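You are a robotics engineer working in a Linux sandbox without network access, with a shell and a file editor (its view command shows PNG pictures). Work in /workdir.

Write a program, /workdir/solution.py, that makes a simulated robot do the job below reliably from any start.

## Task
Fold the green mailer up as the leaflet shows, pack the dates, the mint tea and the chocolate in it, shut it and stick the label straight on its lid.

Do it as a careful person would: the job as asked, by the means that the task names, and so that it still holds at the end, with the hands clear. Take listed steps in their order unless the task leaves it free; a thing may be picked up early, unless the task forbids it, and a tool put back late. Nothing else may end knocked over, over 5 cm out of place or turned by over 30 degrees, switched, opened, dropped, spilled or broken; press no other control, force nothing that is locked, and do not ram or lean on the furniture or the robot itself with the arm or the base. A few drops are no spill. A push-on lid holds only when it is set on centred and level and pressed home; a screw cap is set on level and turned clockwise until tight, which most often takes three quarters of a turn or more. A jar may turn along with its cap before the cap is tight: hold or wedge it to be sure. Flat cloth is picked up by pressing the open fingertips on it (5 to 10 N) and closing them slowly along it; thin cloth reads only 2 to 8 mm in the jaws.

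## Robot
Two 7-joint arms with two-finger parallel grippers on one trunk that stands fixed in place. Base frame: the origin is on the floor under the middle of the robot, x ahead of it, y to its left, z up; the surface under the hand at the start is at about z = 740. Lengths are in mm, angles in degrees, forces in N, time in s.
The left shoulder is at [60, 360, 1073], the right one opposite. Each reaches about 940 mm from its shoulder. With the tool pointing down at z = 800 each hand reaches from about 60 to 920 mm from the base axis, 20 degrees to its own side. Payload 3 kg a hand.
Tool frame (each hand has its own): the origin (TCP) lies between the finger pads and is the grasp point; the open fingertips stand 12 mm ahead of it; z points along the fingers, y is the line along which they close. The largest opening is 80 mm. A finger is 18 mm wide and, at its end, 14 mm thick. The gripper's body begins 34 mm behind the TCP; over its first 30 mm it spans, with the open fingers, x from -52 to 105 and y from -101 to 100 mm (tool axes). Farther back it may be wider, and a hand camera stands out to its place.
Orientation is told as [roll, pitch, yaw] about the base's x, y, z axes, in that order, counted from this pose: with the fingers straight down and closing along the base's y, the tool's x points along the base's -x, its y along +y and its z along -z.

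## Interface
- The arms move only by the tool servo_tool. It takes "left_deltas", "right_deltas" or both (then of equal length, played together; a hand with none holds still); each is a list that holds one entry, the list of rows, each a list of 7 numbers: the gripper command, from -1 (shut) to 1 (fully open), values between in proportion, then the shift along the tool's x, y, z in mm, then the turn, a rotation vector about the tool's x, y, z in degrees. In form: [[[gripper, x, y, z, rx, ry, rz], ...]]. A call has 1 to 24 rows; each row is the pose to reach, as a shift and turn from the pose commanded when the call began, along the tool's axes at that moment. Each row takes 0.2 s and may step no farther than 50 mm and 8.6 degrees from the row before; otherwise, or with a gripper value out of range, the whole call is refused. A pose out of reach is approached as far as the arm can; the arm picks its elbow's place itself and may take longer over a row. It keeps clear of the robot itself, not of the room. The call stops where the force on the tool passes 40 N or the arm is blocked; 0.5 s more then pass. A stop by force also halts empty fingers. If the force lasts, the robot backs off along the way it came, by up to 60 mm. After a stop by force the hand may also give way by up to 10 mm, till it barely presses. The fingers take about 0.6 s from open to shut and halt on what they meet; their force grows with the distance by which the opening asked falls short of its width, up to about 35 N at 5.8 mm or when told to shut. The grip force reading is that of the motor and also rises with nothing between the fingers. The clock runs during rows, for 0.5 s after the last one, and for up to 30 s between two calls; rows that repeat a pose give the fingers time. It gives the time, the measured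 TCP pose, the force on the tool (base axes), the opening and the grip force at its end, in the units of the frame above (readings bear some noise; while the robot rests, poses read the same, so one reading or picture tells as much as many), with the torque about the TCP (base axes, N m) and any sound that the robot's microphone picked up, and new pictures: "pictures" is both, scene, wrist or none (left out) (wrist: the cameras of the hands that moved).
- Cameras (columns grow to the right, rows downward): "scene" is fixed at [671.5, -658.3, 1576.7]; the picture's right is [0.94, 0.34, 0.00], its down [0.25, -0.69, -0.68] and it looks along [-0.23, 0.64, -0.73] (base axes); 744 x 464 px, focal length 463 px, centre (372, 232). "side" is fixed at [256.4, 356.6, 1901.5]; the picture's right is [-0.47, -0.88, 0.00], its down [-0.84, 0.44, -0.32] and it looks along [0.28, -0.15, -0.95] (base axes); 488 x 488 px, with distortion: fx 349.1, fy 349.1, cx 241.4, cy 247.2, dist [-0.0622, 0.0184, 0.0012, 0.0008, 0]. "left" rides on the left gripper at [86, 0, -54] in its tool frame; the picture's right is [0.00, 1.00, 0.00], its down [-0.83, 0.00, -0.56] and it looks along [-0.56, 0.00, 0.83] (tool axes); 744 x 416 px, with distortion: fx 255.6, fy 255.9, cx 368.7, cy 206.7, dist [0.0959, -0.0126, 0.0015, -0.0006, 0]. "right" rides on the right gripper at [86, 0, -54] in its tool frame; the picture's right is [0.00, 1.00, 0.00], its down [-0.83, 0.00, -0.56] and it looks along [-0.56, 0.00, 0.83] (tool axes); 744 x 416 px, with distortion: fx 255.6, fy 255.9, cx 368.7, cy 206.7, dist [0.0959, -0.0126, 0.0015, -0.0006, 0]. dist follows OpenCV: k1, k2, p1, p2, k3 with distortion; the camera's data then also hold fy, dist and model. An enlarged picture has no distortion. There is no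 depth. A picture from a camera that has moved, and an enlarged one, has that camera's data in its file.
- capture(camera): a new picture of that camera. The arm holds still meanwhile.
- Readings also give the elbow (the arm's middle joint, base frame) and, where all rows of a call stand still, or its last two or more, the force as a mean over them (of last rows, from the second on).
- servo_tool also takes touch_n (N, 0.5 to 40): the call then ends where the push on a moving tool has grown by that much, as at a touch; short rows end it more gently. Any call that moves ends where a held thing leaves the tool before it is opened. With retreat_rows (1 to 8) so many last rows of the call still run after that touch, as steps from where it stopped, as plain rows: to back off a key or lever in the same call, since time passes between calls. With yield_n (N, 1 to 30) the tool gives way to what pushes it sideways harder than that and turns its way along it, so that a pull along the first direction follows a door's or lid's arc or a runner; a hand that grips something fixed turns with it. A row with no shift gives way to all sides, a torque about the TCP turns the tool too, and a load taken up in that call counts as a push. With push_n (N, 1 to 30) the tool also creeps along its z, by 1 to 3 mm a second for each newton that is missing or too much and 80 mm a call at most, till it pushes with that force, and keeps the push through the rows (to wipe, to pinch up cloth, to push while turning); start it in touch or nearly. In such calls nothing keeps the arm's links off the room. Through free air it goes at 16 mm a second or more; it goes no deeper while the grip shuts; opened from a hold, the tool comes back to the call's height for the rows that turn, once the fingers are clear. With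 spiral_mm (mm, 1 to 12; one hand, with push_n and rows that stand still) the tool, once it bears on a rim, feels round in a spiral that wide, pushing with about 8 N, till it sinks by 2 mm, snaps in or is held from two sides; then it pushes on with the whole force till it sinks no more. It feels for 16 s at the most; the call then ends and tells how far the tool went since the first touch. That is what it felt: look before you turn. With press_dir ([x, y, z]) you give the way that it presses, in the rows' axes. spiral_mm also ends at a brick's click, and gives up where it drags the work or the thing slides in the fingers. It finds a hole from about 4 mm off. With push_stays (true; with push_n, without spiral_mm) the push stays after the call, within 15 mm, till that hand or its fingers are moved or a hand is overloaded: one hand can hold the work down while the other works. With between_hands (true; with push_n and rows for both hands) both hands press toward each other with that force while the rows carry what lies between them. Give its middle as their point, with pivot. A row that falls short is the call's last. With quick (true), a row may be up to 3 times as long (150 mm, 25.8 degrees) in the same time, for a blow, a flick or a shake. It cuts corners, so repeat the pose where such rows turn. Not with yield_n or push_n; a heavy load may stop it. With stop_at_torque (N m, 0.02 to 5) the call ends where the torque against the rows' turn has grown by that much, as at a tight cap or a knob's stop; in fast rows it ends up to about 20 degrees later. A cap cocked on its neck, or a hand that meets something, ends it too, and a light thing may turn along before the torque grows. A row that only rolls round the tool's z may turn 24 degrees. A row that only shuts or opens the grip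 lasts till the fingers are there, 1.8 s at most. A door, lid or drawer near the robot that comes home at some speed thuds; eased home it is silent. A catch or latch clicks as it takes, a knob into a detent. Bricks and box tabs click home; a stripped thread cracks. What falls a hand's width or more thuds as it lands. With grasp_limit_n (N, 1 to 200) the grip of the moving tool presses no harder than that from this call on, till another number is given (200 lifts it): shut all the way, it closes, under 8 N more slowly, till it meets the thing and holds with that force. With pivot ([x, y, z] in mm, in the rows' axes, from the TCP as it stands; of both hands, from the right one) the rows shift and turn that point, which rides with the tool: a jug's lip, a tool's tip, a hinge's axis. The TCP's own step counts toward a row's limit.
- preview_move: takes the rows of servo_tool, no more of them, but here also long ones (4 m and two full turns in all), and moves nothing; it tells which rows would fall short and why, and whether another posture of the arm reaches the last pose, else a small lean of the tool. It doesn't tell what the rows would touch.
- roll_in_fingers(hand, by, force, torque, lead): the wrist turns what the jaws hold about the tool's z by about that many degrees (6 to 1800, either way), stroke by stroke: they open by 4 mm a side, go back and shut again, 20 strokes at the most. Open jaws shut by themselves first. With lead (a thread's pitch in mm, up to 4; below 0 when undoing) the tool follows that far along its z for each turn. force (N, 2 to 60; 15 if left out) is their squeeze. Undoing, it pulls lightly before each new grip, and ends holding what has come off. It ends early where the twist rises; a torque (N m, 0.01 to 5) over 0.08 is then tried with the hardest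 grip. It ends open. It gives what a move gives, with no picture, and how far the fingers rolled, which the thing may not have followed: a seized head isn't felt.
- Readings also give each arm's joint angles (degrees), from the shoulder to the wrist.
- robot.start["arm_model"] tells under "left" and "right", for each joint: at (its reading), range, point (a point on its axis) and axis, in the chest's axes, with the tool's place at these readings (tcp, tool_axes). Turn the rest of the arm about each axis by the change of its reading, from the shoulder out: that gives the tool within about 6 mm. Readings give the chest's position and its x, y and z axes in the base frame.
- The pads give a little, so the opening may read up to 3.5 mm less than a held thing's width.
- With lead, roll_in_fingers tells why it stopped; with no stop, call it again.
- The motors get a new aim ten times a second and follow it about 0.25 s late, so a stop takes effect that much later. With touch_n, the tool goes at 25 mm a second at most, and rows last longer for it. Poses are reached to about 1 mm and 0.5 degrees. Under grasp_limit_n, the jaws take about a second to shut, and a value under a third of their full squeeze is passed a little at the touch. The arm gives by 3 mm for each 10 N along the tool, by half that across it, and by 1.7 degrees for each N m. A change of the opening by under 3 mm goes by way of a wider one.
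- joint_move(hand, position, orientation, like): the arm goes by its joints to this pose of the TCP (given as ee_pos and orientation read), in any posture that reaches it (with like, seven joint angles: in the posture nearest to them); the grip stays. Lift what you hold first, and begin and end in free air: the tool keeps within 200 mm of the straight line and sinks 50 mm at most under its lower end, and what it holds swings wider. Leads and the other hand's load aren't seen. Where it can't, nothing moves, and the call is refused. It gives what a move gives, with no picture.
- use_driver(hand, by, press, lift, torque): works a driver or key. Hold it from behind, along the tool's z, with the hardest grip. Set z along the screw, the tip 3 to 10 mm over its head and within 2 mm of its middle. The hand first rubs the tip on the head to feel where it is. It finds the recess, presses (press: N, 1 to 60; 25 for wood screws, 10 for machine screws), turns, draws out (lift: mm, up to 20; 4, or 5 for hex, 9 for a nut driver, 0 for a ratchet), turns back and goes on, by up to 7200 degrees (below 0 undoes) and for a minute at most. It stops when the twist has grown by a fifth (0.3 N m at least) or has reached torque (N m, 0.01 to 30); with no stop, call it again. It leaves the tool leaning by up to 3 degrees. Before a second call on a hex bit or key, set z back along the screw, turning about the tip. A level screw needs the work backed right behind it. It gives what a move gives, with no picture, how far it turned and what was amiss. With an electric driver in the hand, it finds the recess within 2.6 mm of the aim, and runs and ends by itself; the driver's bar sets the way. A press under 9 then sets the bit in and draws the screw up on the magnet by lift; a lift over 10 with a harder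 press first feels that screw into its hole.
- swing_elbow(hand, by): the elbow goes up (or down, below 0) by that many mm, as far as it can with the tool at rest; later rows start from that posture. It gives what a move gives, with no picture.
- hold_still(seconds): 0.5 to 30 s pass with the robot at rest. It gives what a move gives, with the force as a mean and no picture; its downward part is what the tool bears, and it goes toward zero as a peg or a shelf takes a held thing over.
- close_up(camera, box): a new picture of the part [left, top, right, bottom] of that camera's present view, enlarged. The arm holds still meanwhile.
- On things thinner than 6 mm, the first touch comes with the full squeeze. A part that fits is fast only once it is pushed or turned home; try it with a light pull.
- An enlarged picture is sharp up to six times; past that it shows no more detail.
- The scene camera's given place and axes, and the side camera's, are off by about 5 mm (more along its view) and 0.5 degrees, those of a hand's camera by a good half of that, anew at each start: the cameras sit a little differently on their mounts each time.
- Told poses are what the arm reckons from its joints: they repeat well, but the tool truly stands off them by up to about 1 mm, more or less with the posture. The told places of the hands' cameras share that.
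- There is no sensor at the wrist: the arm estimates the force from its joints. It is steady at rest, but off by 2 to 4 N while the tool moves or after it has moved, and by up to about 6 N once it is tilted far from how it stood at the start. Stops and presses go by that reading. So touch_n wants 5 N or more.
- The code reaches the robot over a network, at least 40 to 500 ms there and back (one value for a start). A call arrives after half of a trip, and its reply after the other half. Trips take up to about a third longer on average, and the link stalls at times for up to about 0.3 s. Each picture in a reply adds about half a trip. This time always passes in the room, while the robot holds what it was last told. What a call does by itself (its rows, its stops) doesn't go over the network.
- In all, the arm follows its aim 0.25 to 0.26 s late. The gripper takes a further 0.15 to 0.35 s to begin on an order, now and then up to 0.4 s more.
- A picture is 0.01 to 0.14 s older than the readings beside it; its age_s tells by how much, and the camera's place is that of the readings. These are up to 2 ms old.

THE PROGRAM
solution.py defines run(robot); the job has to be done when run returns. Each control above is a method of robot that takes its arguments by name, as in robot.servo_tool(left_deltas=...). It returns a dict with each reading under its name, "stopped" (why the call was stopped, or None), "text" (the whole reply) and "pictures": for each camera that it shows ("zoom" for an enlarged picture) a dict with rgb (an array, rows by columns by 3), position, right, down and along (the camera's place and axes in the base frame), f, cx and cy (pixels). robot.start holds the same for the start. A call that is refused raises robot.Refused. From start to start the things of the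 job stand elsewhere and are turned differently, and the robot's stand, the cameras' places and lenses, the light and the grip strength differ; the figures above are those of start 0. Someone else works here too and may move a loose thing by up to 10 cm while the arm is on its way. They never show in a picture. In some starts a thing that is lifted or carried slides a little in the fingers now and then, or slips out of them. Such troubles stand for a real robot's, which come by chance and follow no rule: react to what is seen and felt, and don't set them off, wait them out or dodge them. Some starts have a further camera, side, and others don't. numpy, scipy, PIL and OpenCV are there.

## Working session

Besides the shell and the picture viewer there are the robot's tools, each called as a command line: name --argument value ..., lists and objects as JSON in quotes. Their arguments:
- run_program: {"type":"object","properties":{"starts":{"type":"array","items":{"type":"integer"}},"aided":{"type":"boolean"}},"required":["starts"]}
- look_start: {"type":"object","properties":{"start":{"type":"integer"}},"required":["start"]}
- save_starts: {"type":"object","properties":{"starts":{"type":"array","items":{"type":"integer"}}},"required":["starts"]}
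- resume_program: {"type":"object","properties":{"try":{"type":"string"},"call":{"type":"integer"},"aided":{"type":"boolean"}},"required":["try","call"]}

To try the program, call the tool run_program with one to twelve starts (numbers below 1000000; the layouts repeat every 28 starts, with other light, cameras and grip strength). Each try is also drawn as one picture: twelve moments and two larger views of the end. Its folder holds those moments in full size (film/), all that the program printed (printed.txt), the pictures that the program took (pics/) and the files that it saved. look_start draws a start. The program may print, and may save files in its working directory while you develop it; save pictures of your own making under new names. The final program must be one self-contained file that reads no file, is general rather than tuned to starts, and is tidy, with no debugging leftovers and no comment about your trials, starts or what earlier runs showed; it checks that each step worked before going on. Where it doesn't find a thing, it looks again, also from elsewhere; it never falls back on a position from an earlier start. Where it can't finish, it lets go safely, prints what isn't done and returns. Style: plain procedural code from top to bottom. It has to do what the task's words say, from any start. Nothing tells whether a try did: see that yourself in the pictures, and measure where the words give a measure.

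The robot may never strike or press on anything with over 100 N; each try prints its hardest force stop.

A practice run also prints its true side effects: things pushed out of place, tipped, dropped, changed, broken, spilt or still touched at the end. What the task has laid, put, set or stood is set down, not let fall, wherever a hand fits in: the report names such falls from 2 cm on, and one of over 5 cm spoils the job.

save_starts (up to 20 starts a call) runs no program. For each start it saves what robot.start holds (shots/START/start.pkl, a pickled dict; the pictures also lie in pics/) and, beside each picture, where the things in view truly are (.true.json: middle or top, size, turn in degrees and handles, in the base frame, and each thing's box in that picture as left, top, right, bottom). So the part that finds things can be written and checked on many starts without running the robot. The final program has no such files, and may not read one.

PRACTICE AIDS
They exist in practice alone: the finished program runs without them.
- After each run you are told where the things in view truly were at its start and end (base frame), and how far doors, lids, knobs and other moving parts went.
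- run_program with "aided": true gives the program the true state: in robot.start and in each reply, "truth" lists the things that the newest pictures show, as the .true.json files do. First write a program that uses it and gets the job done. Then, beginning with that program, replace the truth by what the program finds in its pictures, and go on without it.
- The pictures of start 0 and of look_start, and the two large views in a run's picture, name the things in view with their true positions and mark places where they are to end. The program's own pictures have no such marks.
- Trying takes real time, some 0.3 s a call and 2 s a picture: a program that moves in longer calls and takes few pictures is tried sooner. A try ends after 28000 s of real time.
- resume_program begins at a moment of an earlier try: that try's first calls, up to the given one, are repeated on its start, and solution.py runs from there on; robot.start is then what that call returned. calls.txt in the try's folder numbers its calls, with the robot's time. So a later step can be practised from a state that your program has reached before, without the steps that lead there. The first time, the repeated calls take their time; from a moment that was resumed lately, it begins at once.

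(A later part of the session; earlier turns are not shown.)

```bash
cd /workdir && cat src/50_hold.py src/60_fold.py
```

```text
# ---------------------------------------------------------------- holding the mailer

def side_of(hand):
    """The side of the mailer that lies toward this hand."""
    return SIDE[hand] if abs(wrap(known['yaw'])) < 90 else -SIDE[hand]


def park(hand, *way, y=200):
    """Bring a hand to its own side of the mailer, from where its camera sees all of it."""
    s = SIDE[hand]
    frame = shift(max(known['x'], 440), known['y'], known['z']) @ turn(z=np.clip(wrap(known['yaw'], 0, 180), -20, 20))
    settle(hand, *way, at(-20, s * y, 170, 0, 0, s * 15, 80, frame=frame))


def let_go(hand):
    """Put back what the hand carries, draw its fingers out along their length and park it."""
    if hand in rig.put_back and opening(hand) > 10:
        go(hand, by(hand, z=max(0, 170 - tip(hand)[2])), *rig.put_back[hand], step=12)
    rig.put_back.pop(hand, None)
    hold = rig.holds.pop(hand, None)
    if hold in (None, 'front wall'):
        go(hand, by(hand, grip=min(80, opening(hand) + (60 if hold else 12))), wait=2, grasp_limit_n=5)
    way = []
    if tip(hand)[2] < 160 or abs(tip(hand)[1]) < 150:
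        clear = shift(0, 0, 25) @ rig.aim[hand] @ shift(0, 0, -10)
        way = [(clear, None), (clear @ shift(0, 0, -75), None)]
    go(hand, by(hand), *way, step=20, grasp_limit_n=200)
    park(hand)


def press_on(hand, hold, x, y, z, force, **posture):
    """Hold the mailer down with two spread fingertips."""
    if rig.holds.get(hand) == hold:
        return
    for _ in range(3):
        before = mailer()
        settle(hand, at(x, y, z + 90, **posture), at(x, y, z + 45, **posture))
        look()
        if np.linalg.norm(into(before, mailer()[:3, 3])) < 8:
            break
    go(hand, at(x, y, z + 25, **posture), at(x, y, z + 4, **posture), step=8)
    rig.holds[hand] = hold
    bear_down(hand, force, rows=7)


def pinch_front_wall(hand, flip=0):
    """Take the front wall between the fingers, standing it upright as they close."""
    s, start = side_of(hand), min(known['front'], 85)

    def fork(angle, spare=0, above=0):
        cos, sin = unit(angle)
        z = np.interp(angle, (50, 90), (38, 52))
        outer, inner = HEIGHT * cos + 1.5, (z * cos - 1.5) / sin
        return at(-WALL_X - (outer + inner) / 2, s * 60, z + above, flip - s * 90, grip=outer - inner + spare)

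    go(hand, fork(start, 40, 80))
    go(hand, fork(start, 40), step=12)
    upright = at(-WALL_X, s * 60, 52, flip - s * 90, lx=max(0, known['front'] - 90), grip=0)
    go(hand, *[fork(angle, 2) for angle in np.arange(start, 80, 12) for _ in range(3)], upright, wait=4)
    rig.holds[hand] = 'front wall'
    if opening(hand) > 8:
        raise Setback('the front wall is not flat between the fingers')


def slide(hand, path):
    """Lead the mailer over the table by its front wall, as far along the path as the wrist can turn."""
    def length(flip):
        wrist = wrap(known['yaw'] + flip - side_of(hand) * 90, -SIDE[hand] * 80) - wrap(known['yaw'])
        return np.argmin([abs(wrist + yaw + SIDE[hand] * 80) < 120 for _, _, yaw in path] + [False])

    flip = max((0, 180), key=length)
    path = path[:length(flip)]
    settle(OTHER[hand], at(450, -SIDE[hand] * 400, 260, 0, 0, -SIDE[hand] * 20, frame=shift(0, 0, known['z'])))
    pinch_front_wall(hand, flip)
    grasp = np.linalg.inv(mailer()) @ rig.aim[hand]
    go(hand, *[(shift(x, y, known['z'] + 2) @ turn(z=yaw) @ grasp, None) for x, y, yaw in path], step=13, swing=5.5)
    go(hand, by(hand, z=-2), wait=1)
    known.update(zip(('x', 'y', 'yaw'), path[-1]))


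def lay_out(attempt):
    """Slide the flat mailer to where its walls can be folded, with its lid away from the robot."""
    for _ in range(4):
        path = plan_slide('walls')
        if not path:
            return
        slide('right', path)
        go('right', *[by('right', x=-x, z=-x / 4, grip=x / 2 + 6) for x in (8, 16, 24, 32) for _ in range(2)])
        let_go('right')
        park('left')
        look({'front': (30, 80)})
    raise Setback('the mailer did not stay where it was slid')


def hold_front_wall(hand, stage):
    """Bring the mailer to the place for a stage and hold it down by its front wall."""
    if rig.holds.get(hand) == 'front wall':
        return
    path = plan_slide(stage)
    if path:
        slide(hand, path)
    else:
        pinch_front_wall(hand)
    bear_down(hand, 18)
    park(OTHER[hand])
    look()


def hold_side_wall():
    """The right hand holds the box down by the top of its right wall, clear of the lid's way."""
    press_on('right', 'side wall', 0, -105, HEIGHT + 3, 22, yaw=-90, ly=-70, grip=58, point=(-8.8, 0, 9.5))


# ---------------------------------------------------------------- folding
# A crease springs back by a third or more, so each is bent well past its angle and held for a while.

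def require(name, low, high=180):
    if not low <= known[name] <= high:
        raise Setback(f'the {name} stands at {known[name]:.0f} degrees')


def behind_wall(end, s, angle, radius, y, lx=0, skew=0, z=0.7):
    """A shut finger's flat back on the outside of the front (end -1) or back (end 1) wall."""
    cos, sin = unit(angle)
    return at(end * (WALL_X + radius * cos + HALF_CARD * sin), s * y, z + radius * sin, -s * (90 - skew),
              lx=lx, grip=0, point=(0, -s * end * 15, 12))


def lift_by_edge(hand, end, length, y, skew, squeeze, top):
    """Lift a flat panel by pressing a finger against its cut edge and leading that up an arc."""
    def edge(angle, radius, z=0.7):
        return behind_wall(end, side_of(hand), angle, radius, y, -2 * end, skew, z)

    settle(hand, edge(0, length + 6, 110), edge(0, length + 6, 8))
    go(hand, edge(0, length + 5, -0.8), edge(0, length - squeeze, -0.8), step=2)
    go(hand, *[edge(angle, length - squeeze) for angle in (3, 6, *range(10, top + 1, 10))], step=8)
    dwell(2)
    go(hand, edge(0.8 * top, length - squeeze / 2), edge(0.6 * top, length), edge(0.4 * top, length + 3),
       edge(0.4 * top, length + 15), step=10)
    park(hand, by(hand, z=90))


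def raise_front_wall(attempt):
    def cost(choice):
        hand, y = choice
        s = side_of(hand)
        zones = [(-245, -120, s * (y - 22), s * (y + 22)), (-160, -120, s * y, s * (y + 105))]
        return (crowding(mailer()[:3, 3], known['yaw'], zones, [(hand, -145, s * y), (OTHER[hand], 110, -s * 35)])
                + y / 40 + SIDE[hand] * wrap(known['yaw'], 0, 180) / 50)

    if known['front'] < 35:
        hand, y = min([(hand, y) for hand in SIDE for y in (40, 65, 88)], key=cost)
        press_on(OTHER[hand], 'base', 0, side_of(hand) * (y - 75), 3, 26, lx=38, grip=80, point=(-7.5, 0, 11))
        look()
        lift_by_edge(hand, -1, HEIGHT, y, 0, (10, 12, 8)[attempt % 3], 90)
        let_go(OTHER[hand])
        look({'front': (0, 70)})
    require('front', 35)


def raise_back_wall(attempt):
    if known['back'] < 9:
        press_on('left', 'base', -20, 20, 3, 26, lx=14, grip=80)
        look()
        lift_by_edge('right', 1, 154, 126, 19, (7, 9, 5)[attempt % 3], 50)
        let_go('left')
        look({'back': (0, 36), 'lid': (-9, 21)})
    require('back', 9)


def hold_left_flap():
    press_on('left', 'flap', 0, 210, 3, 28, yaw=-90, ly=8, grip=72)


def fold_back_wall(attempt):
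    """Lead the tuck flap's end over, slide down the lid and bend the back wall far forward."""
    def end(angle, out, z):
        x, up = (HEIGHT + LID_DEPTH + TUCK_DEPTH - 1) * unit(angle)
        return at(WALL_X + x + out, 20, up + z, 90, grip=0, point=(0, 15, 12))

    def wall(angle, radius, lx):
        return behind_wall(1, -1, angle, radius, -20, lx)

    hold_left_flap()
    look()
    start, top = known['back'] + 0.7 * known['lid'] + 0.3 * known['tuck'], 158 + 3 * attempt
    over = [(90, 220, 0), (100, 220, 8), (110, 220, 16), (120, 220, 24), (130, 215, 30), (130, 80, 30), (130, 64, 28)]
    go('right', at(100, -200, 290, 90, grip=0), end(start, 12, 50), end(start, 12, -14))
    go('right', *[end(angle, -4 if angle < 60 else 0, -15) for angle in np.arange(start, 85, 10)],
       *[wall(*place) for place in over], step=13)
    go('right', *[wall(angle, 64, 22) for angle in (132, 136, 140)], step=3)
    go('right', *[wall(angle, 64, 22) for angle in (145, 150, 154, top)], step=1)
    dwell(8)
    back = [(148, 64, 22), (135, 64, 28), (130, 80, 30), (125, 150, 34), (120, 215, 28), *over[2::-1]]
    go('right', *[wall(*place) for place in back], end(80, 0, -15), end(76, 5, -15), step=13.5)
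    park('right', by('right', z=55), at(60, -200, 280, 60))
    known.update(back=84.0, lid=0.0)
    look({'back': (60, 96), 'left back ear': (-45, 0), 'right back ear': (-45, 0)})
    require('back', 79)


def fold_front_wall(attempt):
    def wall(angle, radius=60, out=0, z=0):
        cos, sin = unit(angle)
        return at(-(WALL_X + radius * cos + HALF_CARD * sin + out), 0, radius * sin + HALF_CARD * (1 - cos) + z,
                  lx=-12, grip=40, point=(-8.8, 0, 9.5))

    hold_left_flap()
    start = known['front']
    go('right', wall(start, HEIGHT, 16, 70), wall(start, HEIGHT, 10, -10))
    go('right', *[wall(angle, HEIGHT, -3, -12) for angle in np.arange(start, 75, 10)],
       *[wall(angle) for angle in (80, 90, 100, 110, 120, 130, 138)], step=6)
    go('right', wall(143), wall(148 + 4 * attempt), step=1)
    dwell(6)
    go('right', *[wall(angle) for angle in range(140, 60, -10)], step=13.5)
    park('right', by('right', z=60))
    known.update(front=88.0)
    look({'front': (60, 102), 'left front ear': (-36, 0), 'right front ear': (-36, 0)})
    require('front', 83)


def fold_ears(attempt, hand):
    """Break each ear's crease between the fingers, then push both ears in together."""
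    def fork(x, y, grip, z=11.3):
        return at(x, s * y, z, s * 90, ly=s * 52, grip=grip)

    s, ears = SIDE[hand], [f'{hand} front ear', f'{hand} back ear']
    hold_front_wall(OTHER[hand], hand)
    go(hand, at(-20, s * 230, 130, s * 20, ly=s * 25, grip=80), fork(-28, 185, 80, 60), fork(-28, 165, 80, 20))
    for end, ear in zip((-1, 1), ears):
        if known[ear] < 40:
            go(hand, fork(end * 42, 158, 80), fork(end * 42, 136, 80), fork(end * 28, 139, 80), step=8)
            closing = (141, 70), (141, 60), (140, 50), (139, 42), (138, 34), (136, 26), (134, 18), (131, 10)
            go(hand, *[fork(end * 28, y, grip) for y, grip in closing],
               fork(end * 24, 126, 10), fork(end * 20, 123, 10), wait=5)
            go(hand, *[fork(end * 20, 123, 36)] * 3, fork(end * 22, 158, 36), fork(end * 10, 158, 80), step=10)
    go(hand, fork(0, 158, 80), fork(0, 132, 80), step=10)
    go(hand, *[fork(0, y, grip) for y, grip in ((130, 70), (128, 60), (125, 50), (121, 40), (116, 30), (83, 30))], step=4)
    dwell(5)
    go(hand, fork(0, 160, 30), fork(0, 190, 80, 70), step=15, wait=2)
    known.update(dict.fromkeys(ears, 75.0))
    look(dict.fromkeys(ears, (-30, 105)))
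    for ear in ears:
        require(ear, 55)


def raise_side_wall(attempt, hand):
    """The holding hand lifts the mailer so that the other gets under the side flap and bends it up."""
    def under(angle, radius, z=0):
        cos, sin = unit(angle)
        return at(-30, s * (WALL_Y + radius * cos + HALF_CARD * sin), z + radius * sin, s * 90,
                  ly=s * 52, grip=0, point=(6.5, 0, 12))

    s, holder, outer = SIDE[hand], OTHER[hand], f'{hand} outer'
    hold_front_wall(holder, hand)
    if known[outer] < 18:
        held = measured(holder)
        grasp = shift(*tip(holder))
        tilt = mailer() @ shift(0, 0, 30) @ grasp @ turn(s * 4, 5) @ np.linalg.inv(mailer() @ grasp)
        settle(holder, (tilt @ held, None), step=8, swing=2)
        go(holder, (tilt @ held, None))
        go(hand, under(0, 175, 100), under(0, 162, 42), step=20)
        go(hand, under(0, 158, 38), under(0, 138, 38), step=8)
        move({holder: [(shift(0, 0, 2) @ held, None)], hand: [under(20, 140)]}, step=5, swing=2)
        bear_down(holder, 18)
        go(hand, *[under(angle, 140 - angle / 10) for angle in (30, 40, 50, 60, 70, 78)], step=10)
        dwell(2)
        go(hand, *[under(angle, 135) for angle in (60, 50, 40, 30)], under(30, 175), step=13)
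        park(hand, by(hand, z=70), y=280)
        known[outer] = 30.0
        look({outer: (0, 54), f'{hand} inner': (0, 45)})
    require(outer, 18)


def roll_side_wall(attempt, hand):
    """Stand the side wall up, roll its inner wall in over the ears and press the tab into its slot."""
    def push(y, z, ly=-2):
        return at(-18, s * y, z, ly=s * ly, grip=80, point=(0, -s * 55, 12))

    def end(angle, out, z):
        return push(*(WALL_Y + out, z) + 149 * unit(angle))

    def rolled(angle):
        crest = (WALL_Y, HALF_CARD) + HEIGHT * unit(91) + 7 * unit(91 + angle / 2)
        return push(*crest + 50 * unit(91 + angle) + HALF_CARD * unit(1 + angle), ly=0)

    def astride(z, grip):
        return at(-12, s * 100, z, grip=grip)

    s, (outer, rim, inner) = SIDE[hand], [f'{hand} {name}' for name in ('outer', 'rim', 'inner')]
    hold_front_wall(OTHER[hand], hand)
    start = known[outer] + (known[rim] + known[inner]) / 2
    go(hand, end(start, 12, 40), end(start, 12, -18))
    go(hand, *[end(angle, -3 if angle < 60 else 0, -19) for angle in np.arange(start, 85, 10)], push(104.5, 130), step=8)
    go(hand, *[rolled(angle) for angle in range(15, 110, 15)], step=5)
    go(hand, *[astride(z, grip) for z, grip in ((55, 78), (45, 66), (38, 50), (36, 35), (36, 20), (36, 0))], step=3, wait=4)
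    go(hand, astride(31, 0), step=2)
    go(hand, by(hand), wait=10, push_n=22, grasp_limit_n=7)
    go(hand, by(hand, grip=40), wait=3, grasp_limit_n=200)
    settle(hand, astride(95, 40), at(0, s * 99.5, 90, grip=0), step=13)
    go(hand, at(0, s * 99.5, 81), step=4)
    go(hand, by(hand), wait=7, push_n=12)
    park(hand, by(hand, z=50))
    known.update({outer: 89.0, rim: 90.0, inner: 90.0, f'{hand} front ear': 89.0, f'{hand} back ear': 89.0})
    look({outer: (50, 92)})
    require(outer, 85)
```

```bash
cd /workdir && cat src/70_lid.py src/80_label.py src/90_run.py
```

```text
def beside_lid(s, behind, y, up, grip=0, roll=0, lean=90, point=TIP):
    """The hand lies level beside the upright lid, `behind` its plane and `up` from the table along it."""
    slope = known['back'] + known['lid']
    x, z = lid_hinge() + (up - HEIGHT) * unit(slope) + behind * unit(slope - 90)
    return at(x, s * y, z, s * 90, lx=90 - slope - roll, ly=s * lean, grip=grip, point=point)


def lid_hinge():
    return (WALL_X, HALF_CARD) + HEIGHT * unit(known['back'])


def fold_wing(attempt, hand):
    def arc(angle):
        y, ahead = 52 * unit(angle) + HALF_CARD * unit(angle - 90)
        return beside_lid(s, -ahead, 92 + y, 130, lean=lean, point=(0, s * 15, 12))

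    def finger(behind, y):
        return beside_lid(s, behind, y, 130, lean=lean)

    s, wing, lean = SIDE[hand], f'{hand} wing', 90 if hand == 'left' else 80
    if hand == 'left':
        hold_side_wall()
    else:
        hold_front_wall('left', 'right')
    go(hand, beside_lid(s, 30, 200, 240, lean=50), finger(30, 190), finger(28, 144), step=25)
    go(hand, *[arc(angle) for angle in range(0, 91, 10)], finger(-55, 80), finger(-48, 56),
       finger(-22 + 2 * attempt, 56), step=5)
    dwell(5)
    go(hand, finger(-50, 56), finger(-55, 100), finger(-55, 150), step=10, wait=2)
    known[wing] = 93.0
    look({wing: (60, 114)})
    require(wing, 91 - attempt)


def fold_tuck(attempt):
    def pinch(angle, y, grip):
        up, ahead = 42 * unit(angle)
        return beside_lid(1, -ahead, y, HEIGHT + LID_DEPTH + up, grip, roll=angle)

    hold_side_wall()
    start = known['tuck']
    go('left', at(0, 190, 200, grip=50), pinch(start, 150, 50), pinch(start, 62, 50), step=25)
    go('left', pinch(start, 62, 0), wait=3)
    go('left', *[pinch(angle, 62, 0) for angle in np.linspace(start, 100, 17)])
    dwell(3)
    go('left', *[pinch(angle, 62, 0) for angle in range(96, 59, -6)], *[pinch(60, 62, 40)] * 4)
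    go('left', pinch(60, 140, 40), step=13, wait=2)
    known['tuck'] = 56.0
    look({'tuck': (0, 90), 'left wing': (-21, 9)})
    require('tuck', 42, 80)


def open_lid(attempt):
    """Bend the lid far back by its wing, to make room for the hand that packs."""
    def edge(angle, out=63.5, y=70):
        x, z = (60, 74) + 57 * unit(angle) + out * unit(angle + 90)
        return at(x, y, z, 90, lx=-angle, ly=90, grip=0, point=(-8.8, 0, 12))

    hold_side_wall()
    go('left', edge(83, 78, 130), edge(83, 78), step=13)
    go('left', *[edge(angle) for angle in (83, *range(70, -11, -10))], step=6)
    dwell(4)
    go('left', *[edge(angle) for angle in (0, 10, 20, 30)], edge(30, 80), edge(30, 80, 140), step=10)
    park('left')
    known['lid'] = -60.0
    look({'lid': (-81, 0)})
    require('lid', -90, -48)


# ---------------------------------------------------------------- packing

GRIP_OFFSET = 44  # a good is taken by one end, so that its other end dips to the box's floor
SOFT_GRIP = 5


def in_box(frame):
    x, y, _ = into(mailer(), frame[:3, 3])
    return abs(x) < WALL_X - 15 and abs(y) < WALL_Y - 45


def seek_good(name):
    """Look for a good from high up, at one place after the other."""
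    for x, y in (room.places[name][:2, 3], (known['x'], known['y'] + 60), (500, 350), (620, 450)):
        settle('left', by('left', z=max(0, 200 - tip('left')[2])),
               at(np.clip(x, 420, 640), y, 260, -45, 14, -14, 80, frame=shift(0, 0, known['z'])))
        frame = find_good([picture('left')], name, (x, y), 260, 25)
        if frame is not None:
            return frame
    raise Setback(f'the {name} was not found')


def over_good(name, lean):
    """Bring the open hand down over a good until it stays put; gives the frame in which to take it."""
    frame = room.places[name]
    for height in (130, 55, 55, 55, 55, 55):
        x, y, z = frame[:3, 3]
        bearing = np.degrees(np.arctan2(y - SHOULDER['left'][1], x - SHOULDER['left'][0]))
        grasp = shift(x, y, z) @ turn(z=wrap(yaw_of(frame), bearing - 30, 180) + 90)
        way = [at(0, GRIP_OFFSET / 2, up, -90, grip=80, frame=grasp) for up in (190, height)]
        near = np.linalg.norm(rig.aim['left'][:2, 3] - (x, y)) < 50
        settle('left', *(way[1:] if near else [by('left', z=max(0, 190 - tip('left')[2])), *way]))
        found = find_good([picture('left')], name, (x, y), 110, 14)
        frame = room.places[name] = seek_good(name) if found is None else found
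        if in_box(frame):
            return None
        if height < 100 and np.linalg.norm(frame[:2, 3] - (x, y)) < 6 and found is not None:
            return shift(*frame[:3, 3]) @ turn(z=wrap(yaw_of(frame) + 90, yaw_of(grasp), 180))
    raise Setback(f'the {name} does not stay put')


def pack(attempt, name):
    def take(z, grip):
        return at(0, GRIP_OFFSET, z, -90, ly=lean, grip=grip, frame=grasp)

    def put(z, grip=0):
        return at(3, GRIP_OFFSET, z, -90, grip=grip)

    def check_grip():
        if abs(opening('left') - width) > 8:
            raise Setback(f'the {name} is not in the fingers')

    layer, width = list(GOODS).index(name), GOODS[name][1]
    lean, depth = (15, 6, 0)[layer], (36, 36, 40)[layer]
    hold_side_wall()
    grasp = over_good(name, lean)
    if grasp is None:
        return
    go('left', take(28, 62), step=13)
    go('left', take(4, 62), step=5)
    go('left', take(4, 0), wait=7, grasp_limit_n=SOFT_GRIP)
    check_grip()
    rig.put_back['left'] = [take(150, None), take(6, None)]
    go('left', take(20, 0), take(150, 0), step=20)
    check_grip()
    go('left', at(-10, 170, 160, -90), put(150), step=25, wait=1)
    check_grip()
    look()
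    go('left', put(100), step=13)
    go('left', put(depth), step=5)
    check_grip()
    rig.put_back.clear()
    go('left', put(depth, width + 7), wait=5)
    go('left', put(100, None), step=8, grasp_limit_n=200)
    settle('left', at(-5, 0, 190, -90, ly=-10, grip=80))
    frame = find_good([picture('left')], name, mailer()[:2, 3], 110, 30, [3 + GOODS_HEIGHT * layer])
    if frame is None or not in_box(frame):
        raise Setback(f'the {name} is not in the box')


# ---------------------------------------------------------------- shutting

def shut_lid(attempt):
    """Raise the lid, take lid and tuck flap as a roof between the fingers, lead the flap in, press."""
    def hinge(angle):
        return np.array([np.interp(angle, (20, 80), (60, 50)), HEIGHT + HALF_CARD])

    def peg(angle, y=72, above=0):
        x, z = hinge(angle) + 78 * unit(angle) + np.interp(angle, (10, 30, 80, 105), (13, 17, 17, 11)) * unit(angle - 90)
        return at(x, y, z + above, 90, lx=np.interp(angle, (25, 100), (0, 75)), ly=90, grip=0)

    def roof(angle, below_ridge, roll, lean=90):
        x, z = hinge(angle) + (LID_DEPTH - below_ridge) * unit(angle) + HALF_CARD * unit(angle - 90)
        return at(x, 66, z, 90, lx=roll, ly=lean, grip=54, point=(-8.8, -27, 12))

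    park('left')
    let_go('right')
    hold_side_wall()
    look()
    go('left', at(20, 160, 200, grip=0), peg(10, 140, 100), peg(10, 125), step=25)
    go('left', *[peg(angle) for angle in range(10, 111, 10)], step=10)
    go('left', roof(105, 20, 75), step=5, wait=1)
    known.update(back=89.0, lid=10.0)
    look({'lid': (-12, 24)})
    go('left', *[roof(*place) for place in ((108, 20, 50), (111, 22, 29), (116, 30, 17), (122, 38, 7), (128, 46, -3),
                                            (133, 50, -7), (140, 51, -12), (147, 52, -16), (153, 52, -18))], step=3, swing=5)
    go('left', roof(158, 46, -14, 88), roof(164, 40, -6, 85), roof(170, 38, 0, 82), step=2)
    del rig.holds['right']
    settle('right', by('right', z=15), by('right', y=-40, z=60), step=13)
    go('right', at(-40, -100, 160, grip=0), at(-40, -60, 160, 90), at(-38, -20, 115, 90), step=25)
    go('right', at(-38, -20, 84, 90), step=3)
    go('left', by('left', z=20), by('left', y=100, z=90), step=20)
    go('right', by('right'), wait=20, push_n=14)
    park('left')
    go('right', by('right', z=20), step=1.5)
    park('right', by('right', z=60))
    known.update(back=90.0, lid=91.0, tuck=88.0)
    look({'lid': (40, 94)})
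    require('lid', 86)


# ---------------------------------------------------------------- the label

LABEL_Y = -15  # its place on the lid
LID_TOP = HEIGHT + 2.5


def corner_pinch(slant):
    """The tool, in the label's frame, with its pads flat on the label's near right corner."""
    return at(0, -LABEL_PINCH, 0, -90, lx=-90, frame=shift(0, -LABEL_PINCH, 0) @ turn(z=slant) @ shift(0, LABEL_PINCH, 0))[0]


def take_label():
    """Pinch the corner that stands out from the feeder; gives the slant of the fingers to the label."""
    def reach(back, z, grip):
        return at(-back, 0, z, -90, lx=-55, grip=grip, frame=frame @ shift(0, -LABEL_PINCH, 0) @ turn(z=slant))

    frame = room.places['label']
    for height, span in ((130, 130), (260, 300), (130, 130)):
        settle('right', at(40, 0, height, lx=15, grip=80, frame=shift(*frame[:3, 3])))
        views = [picture('right')]
        found = find_label(views, frame[:2, 3], span)
        if found is not None:
            frame = room.places['label'] = found
            if height < 200:
                break
    frame = fit_label(views, frame, (10, 10, 1, 0.01, 0.01, 10))[1]
    x, y = frame[:2, 3] - SHOULDER['right']
    slant = np.clip(np.degrees(np.arctan2(y, x)) + 25 - yaw_of(frame), 45, 55)
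    settle('right', at(-20, -60, 120, 0, ly=-35, grip=24, frame=shift(*frame[:3, 3])), reach(45, 55, 24), step=25)
    frame = fit_label(views + [picture('right')], frame, (5, 5, 1, 0.01, 0.01, 3))[1]
    go('right', reach(35, 3, 24), step=13)
    go('right', reach(0, 1, 24), step=5)
    go('right', *[reach(0, 1, 0)] * 3, reach(0, 25, 0), step=2)
    go('right', reach(5, 85, 0), step=10)
    return slant


def stick_label(attempt):
    """Lay the label's far edge on the lid, pin it with the left hand and draw the right one away."""
    def held(slope, tilt, above=0):
        chord = 35 + LABEL_PINCH - 2.4 * np.radians(1.6 * max(0, tilt - slope)) ** 2
        x, z = (35, LID_TOP + above) + chord * unit(180 - slope)
        return mailer() @ shift(x, LABEL_Y, z) @ turn(y=tilt)

    def pin(z):
        return at(34, LABEL_Y + 12, z, -90, ly=20, grip=0)

    look()
    settle('left', at(70, 80, 170, -135, lx=18, ly=18, grip=80))
    grasp = corner_pinch(take_label())
    settle('right', (held(54, 48, 50) @ grasp, None), (held(54, 48, 12) @ grasp, None), step=25)
    views = [picture('left')]
    known.update(fit(BOX, views, known, {'x': 3, 'y': 3, 'yaw': 2}))
    x, y, _, _, _, yaw = fit_label(views, held(54, 54, 12), (8, 8, 1, 2, 5, 15))[0]
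    grasp = np.linalg.inv(shift(x, y, 0) @ turn(z=yaw)) @ grasp
    go('right', *[(held(*place) @ grasp, None) for place in ((54, 48, 6), (53, 48), (43, 51), (34, 55), (25, 58))], step=2)
    go('left', pin(150), pin(100), step=20)
    go('left', pin(LID_TOP + 7), step=5)
    bear_down('left', 10, rows=7)
    go('right', by('right', grip=8), wait=4)
    go('right', by('right', x=-8, y=-32), step=2)
    park('right', by('right', y=-120, z=80))
    park('left', by('left', z=40))


def press_label(attempt):
    """Press the whole label on with the fingertips, and measure how it lies."""
    look({'lid': (79, 94)})
    lid = panel_poses(known)[list(PANELS).index('lid')]
    flat = mailer() @ shift(-LABEL_PINCH, LABEL_Y, LID_TOP)
    (_, _, _, _, _, skew), frame = fit_label([picture(hand) for hand in SIDE], flat, (8, 8, 2, 2, 3, 10))
    middle = into(mailer(), out_of(frame, (LABEL_PINCH, 0, 0)))
    settle('right', by('right', y=-100))
    settle('left', at(middle[0] + 27, middle[1], LID_TOP + 20, grip=0))
    for grip in (0, 34):
        for x in middle[0] + np.linspace(27, -27, 5):
            top = into(mailer(), out_of(lid, (2 * WALL_X + HEIGHT - x, 0, 0)))[2]
            go('left', *[at(x, middle[1], top + z, grip=grip) for z in (7, 7, 0, -5, -5, -5, 7)], step=13)
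    park('left', by('left', z=60))
    look({'lid': (79, 94)})
    require('lid', 86)
    print(f'The label lies {abs(skew):.1f} degrees off square.')


# ---------------------------------------------------------------- the job

def free_hands(attempt):
    for hand in list(rig.holds):
        let_go(hand)
    look()


def make_room_for_lid(attempt):
    park('right', by('right', y=-60, z=60))
    free_hands(attempt)
    if plan_slide('lid'):
        hold_front_wall('left', 'lid')
        free_hands(attempt)


STEPS = [
    ('finding the things', 3, survey),
    ('raising the front wall', 8, raise_front_wall),
    ('laying the mailer out', 3, lay_out),
    ('raising the back wall', 8, raise_back_wall),
    ('folding the back wall', 3, fold_back_wall),
    ('folding the front wall', 3, fold_front_wall),
    ('changing hands', 2, free_hands),
    ('folding the left ears', 3, fold_ears, 'left'),
    ('raising the left wall', 3, raise_side_wall, 'left'),
    ('rolling the left wall in', 3, roll_side_wall, 'left'),
    ('changing hands', 2, free_hands),
    ('folding the right ears', 3, fold_ears, 'right'),
    ('raising the right wall', 3, raise_side_wall, 'right'),
    ('rolling the right wall in', 3, roll_side_wall, 'right'),
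    ('folding the right wing', 3, fold_wing, 'right'),
    ('making room for the lid', 3, make_room_for_lid),
    ('folding the tuck flap', 3, fold_tuck),
    ('folding the left wing', 3, fold_wing, 'left'),
    ('opening the lid wide', 3, open_lid),
    *[(f'packing the {name}', 6, pack, name) for name in GOODS],
    ('shutting the lid', 3, shut_lid),
    ('sticking the label on', 3, stick_label),
    ('pressing the label down', 2, press_label)]


def clear_away():
    for hand in sorted(SIDE, key=lambda hand: hand in rig.holds):
        for _ in range(3):
            try:
                let_go(hand)
                break
            except (Setback, rig.robot.Refused):
                rig.put_back.clear()


def perform(what, tries, step, *arguments):
    """Do one step; after a setback let go, look afresh and try again. Tells whether it worked."""
    for attempt in range(tries):
        try:
            if attempt and step is not survey:
                look()
            step(attempt, *arguments)
            return True
        except (Setback, rig.robot.Refused) as setback:
            print(f'Setback in {what}: {setback}')
            clear_away()
    return False


def run(robot):
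    rig.robot, rig.reply = robot, robot.start
    for hand in SIDE:
        rig.aim[hand], rig.grip[hand] = measured(hand), opening(hand)
    for index, step in enumerate(STEPS):
        if not perform(*step):
            print('Not done:', '; '.join(step[0] for step in STEPS[index:]))
            return
    print('The mailer is folded, packed, shut and labelled.')
```

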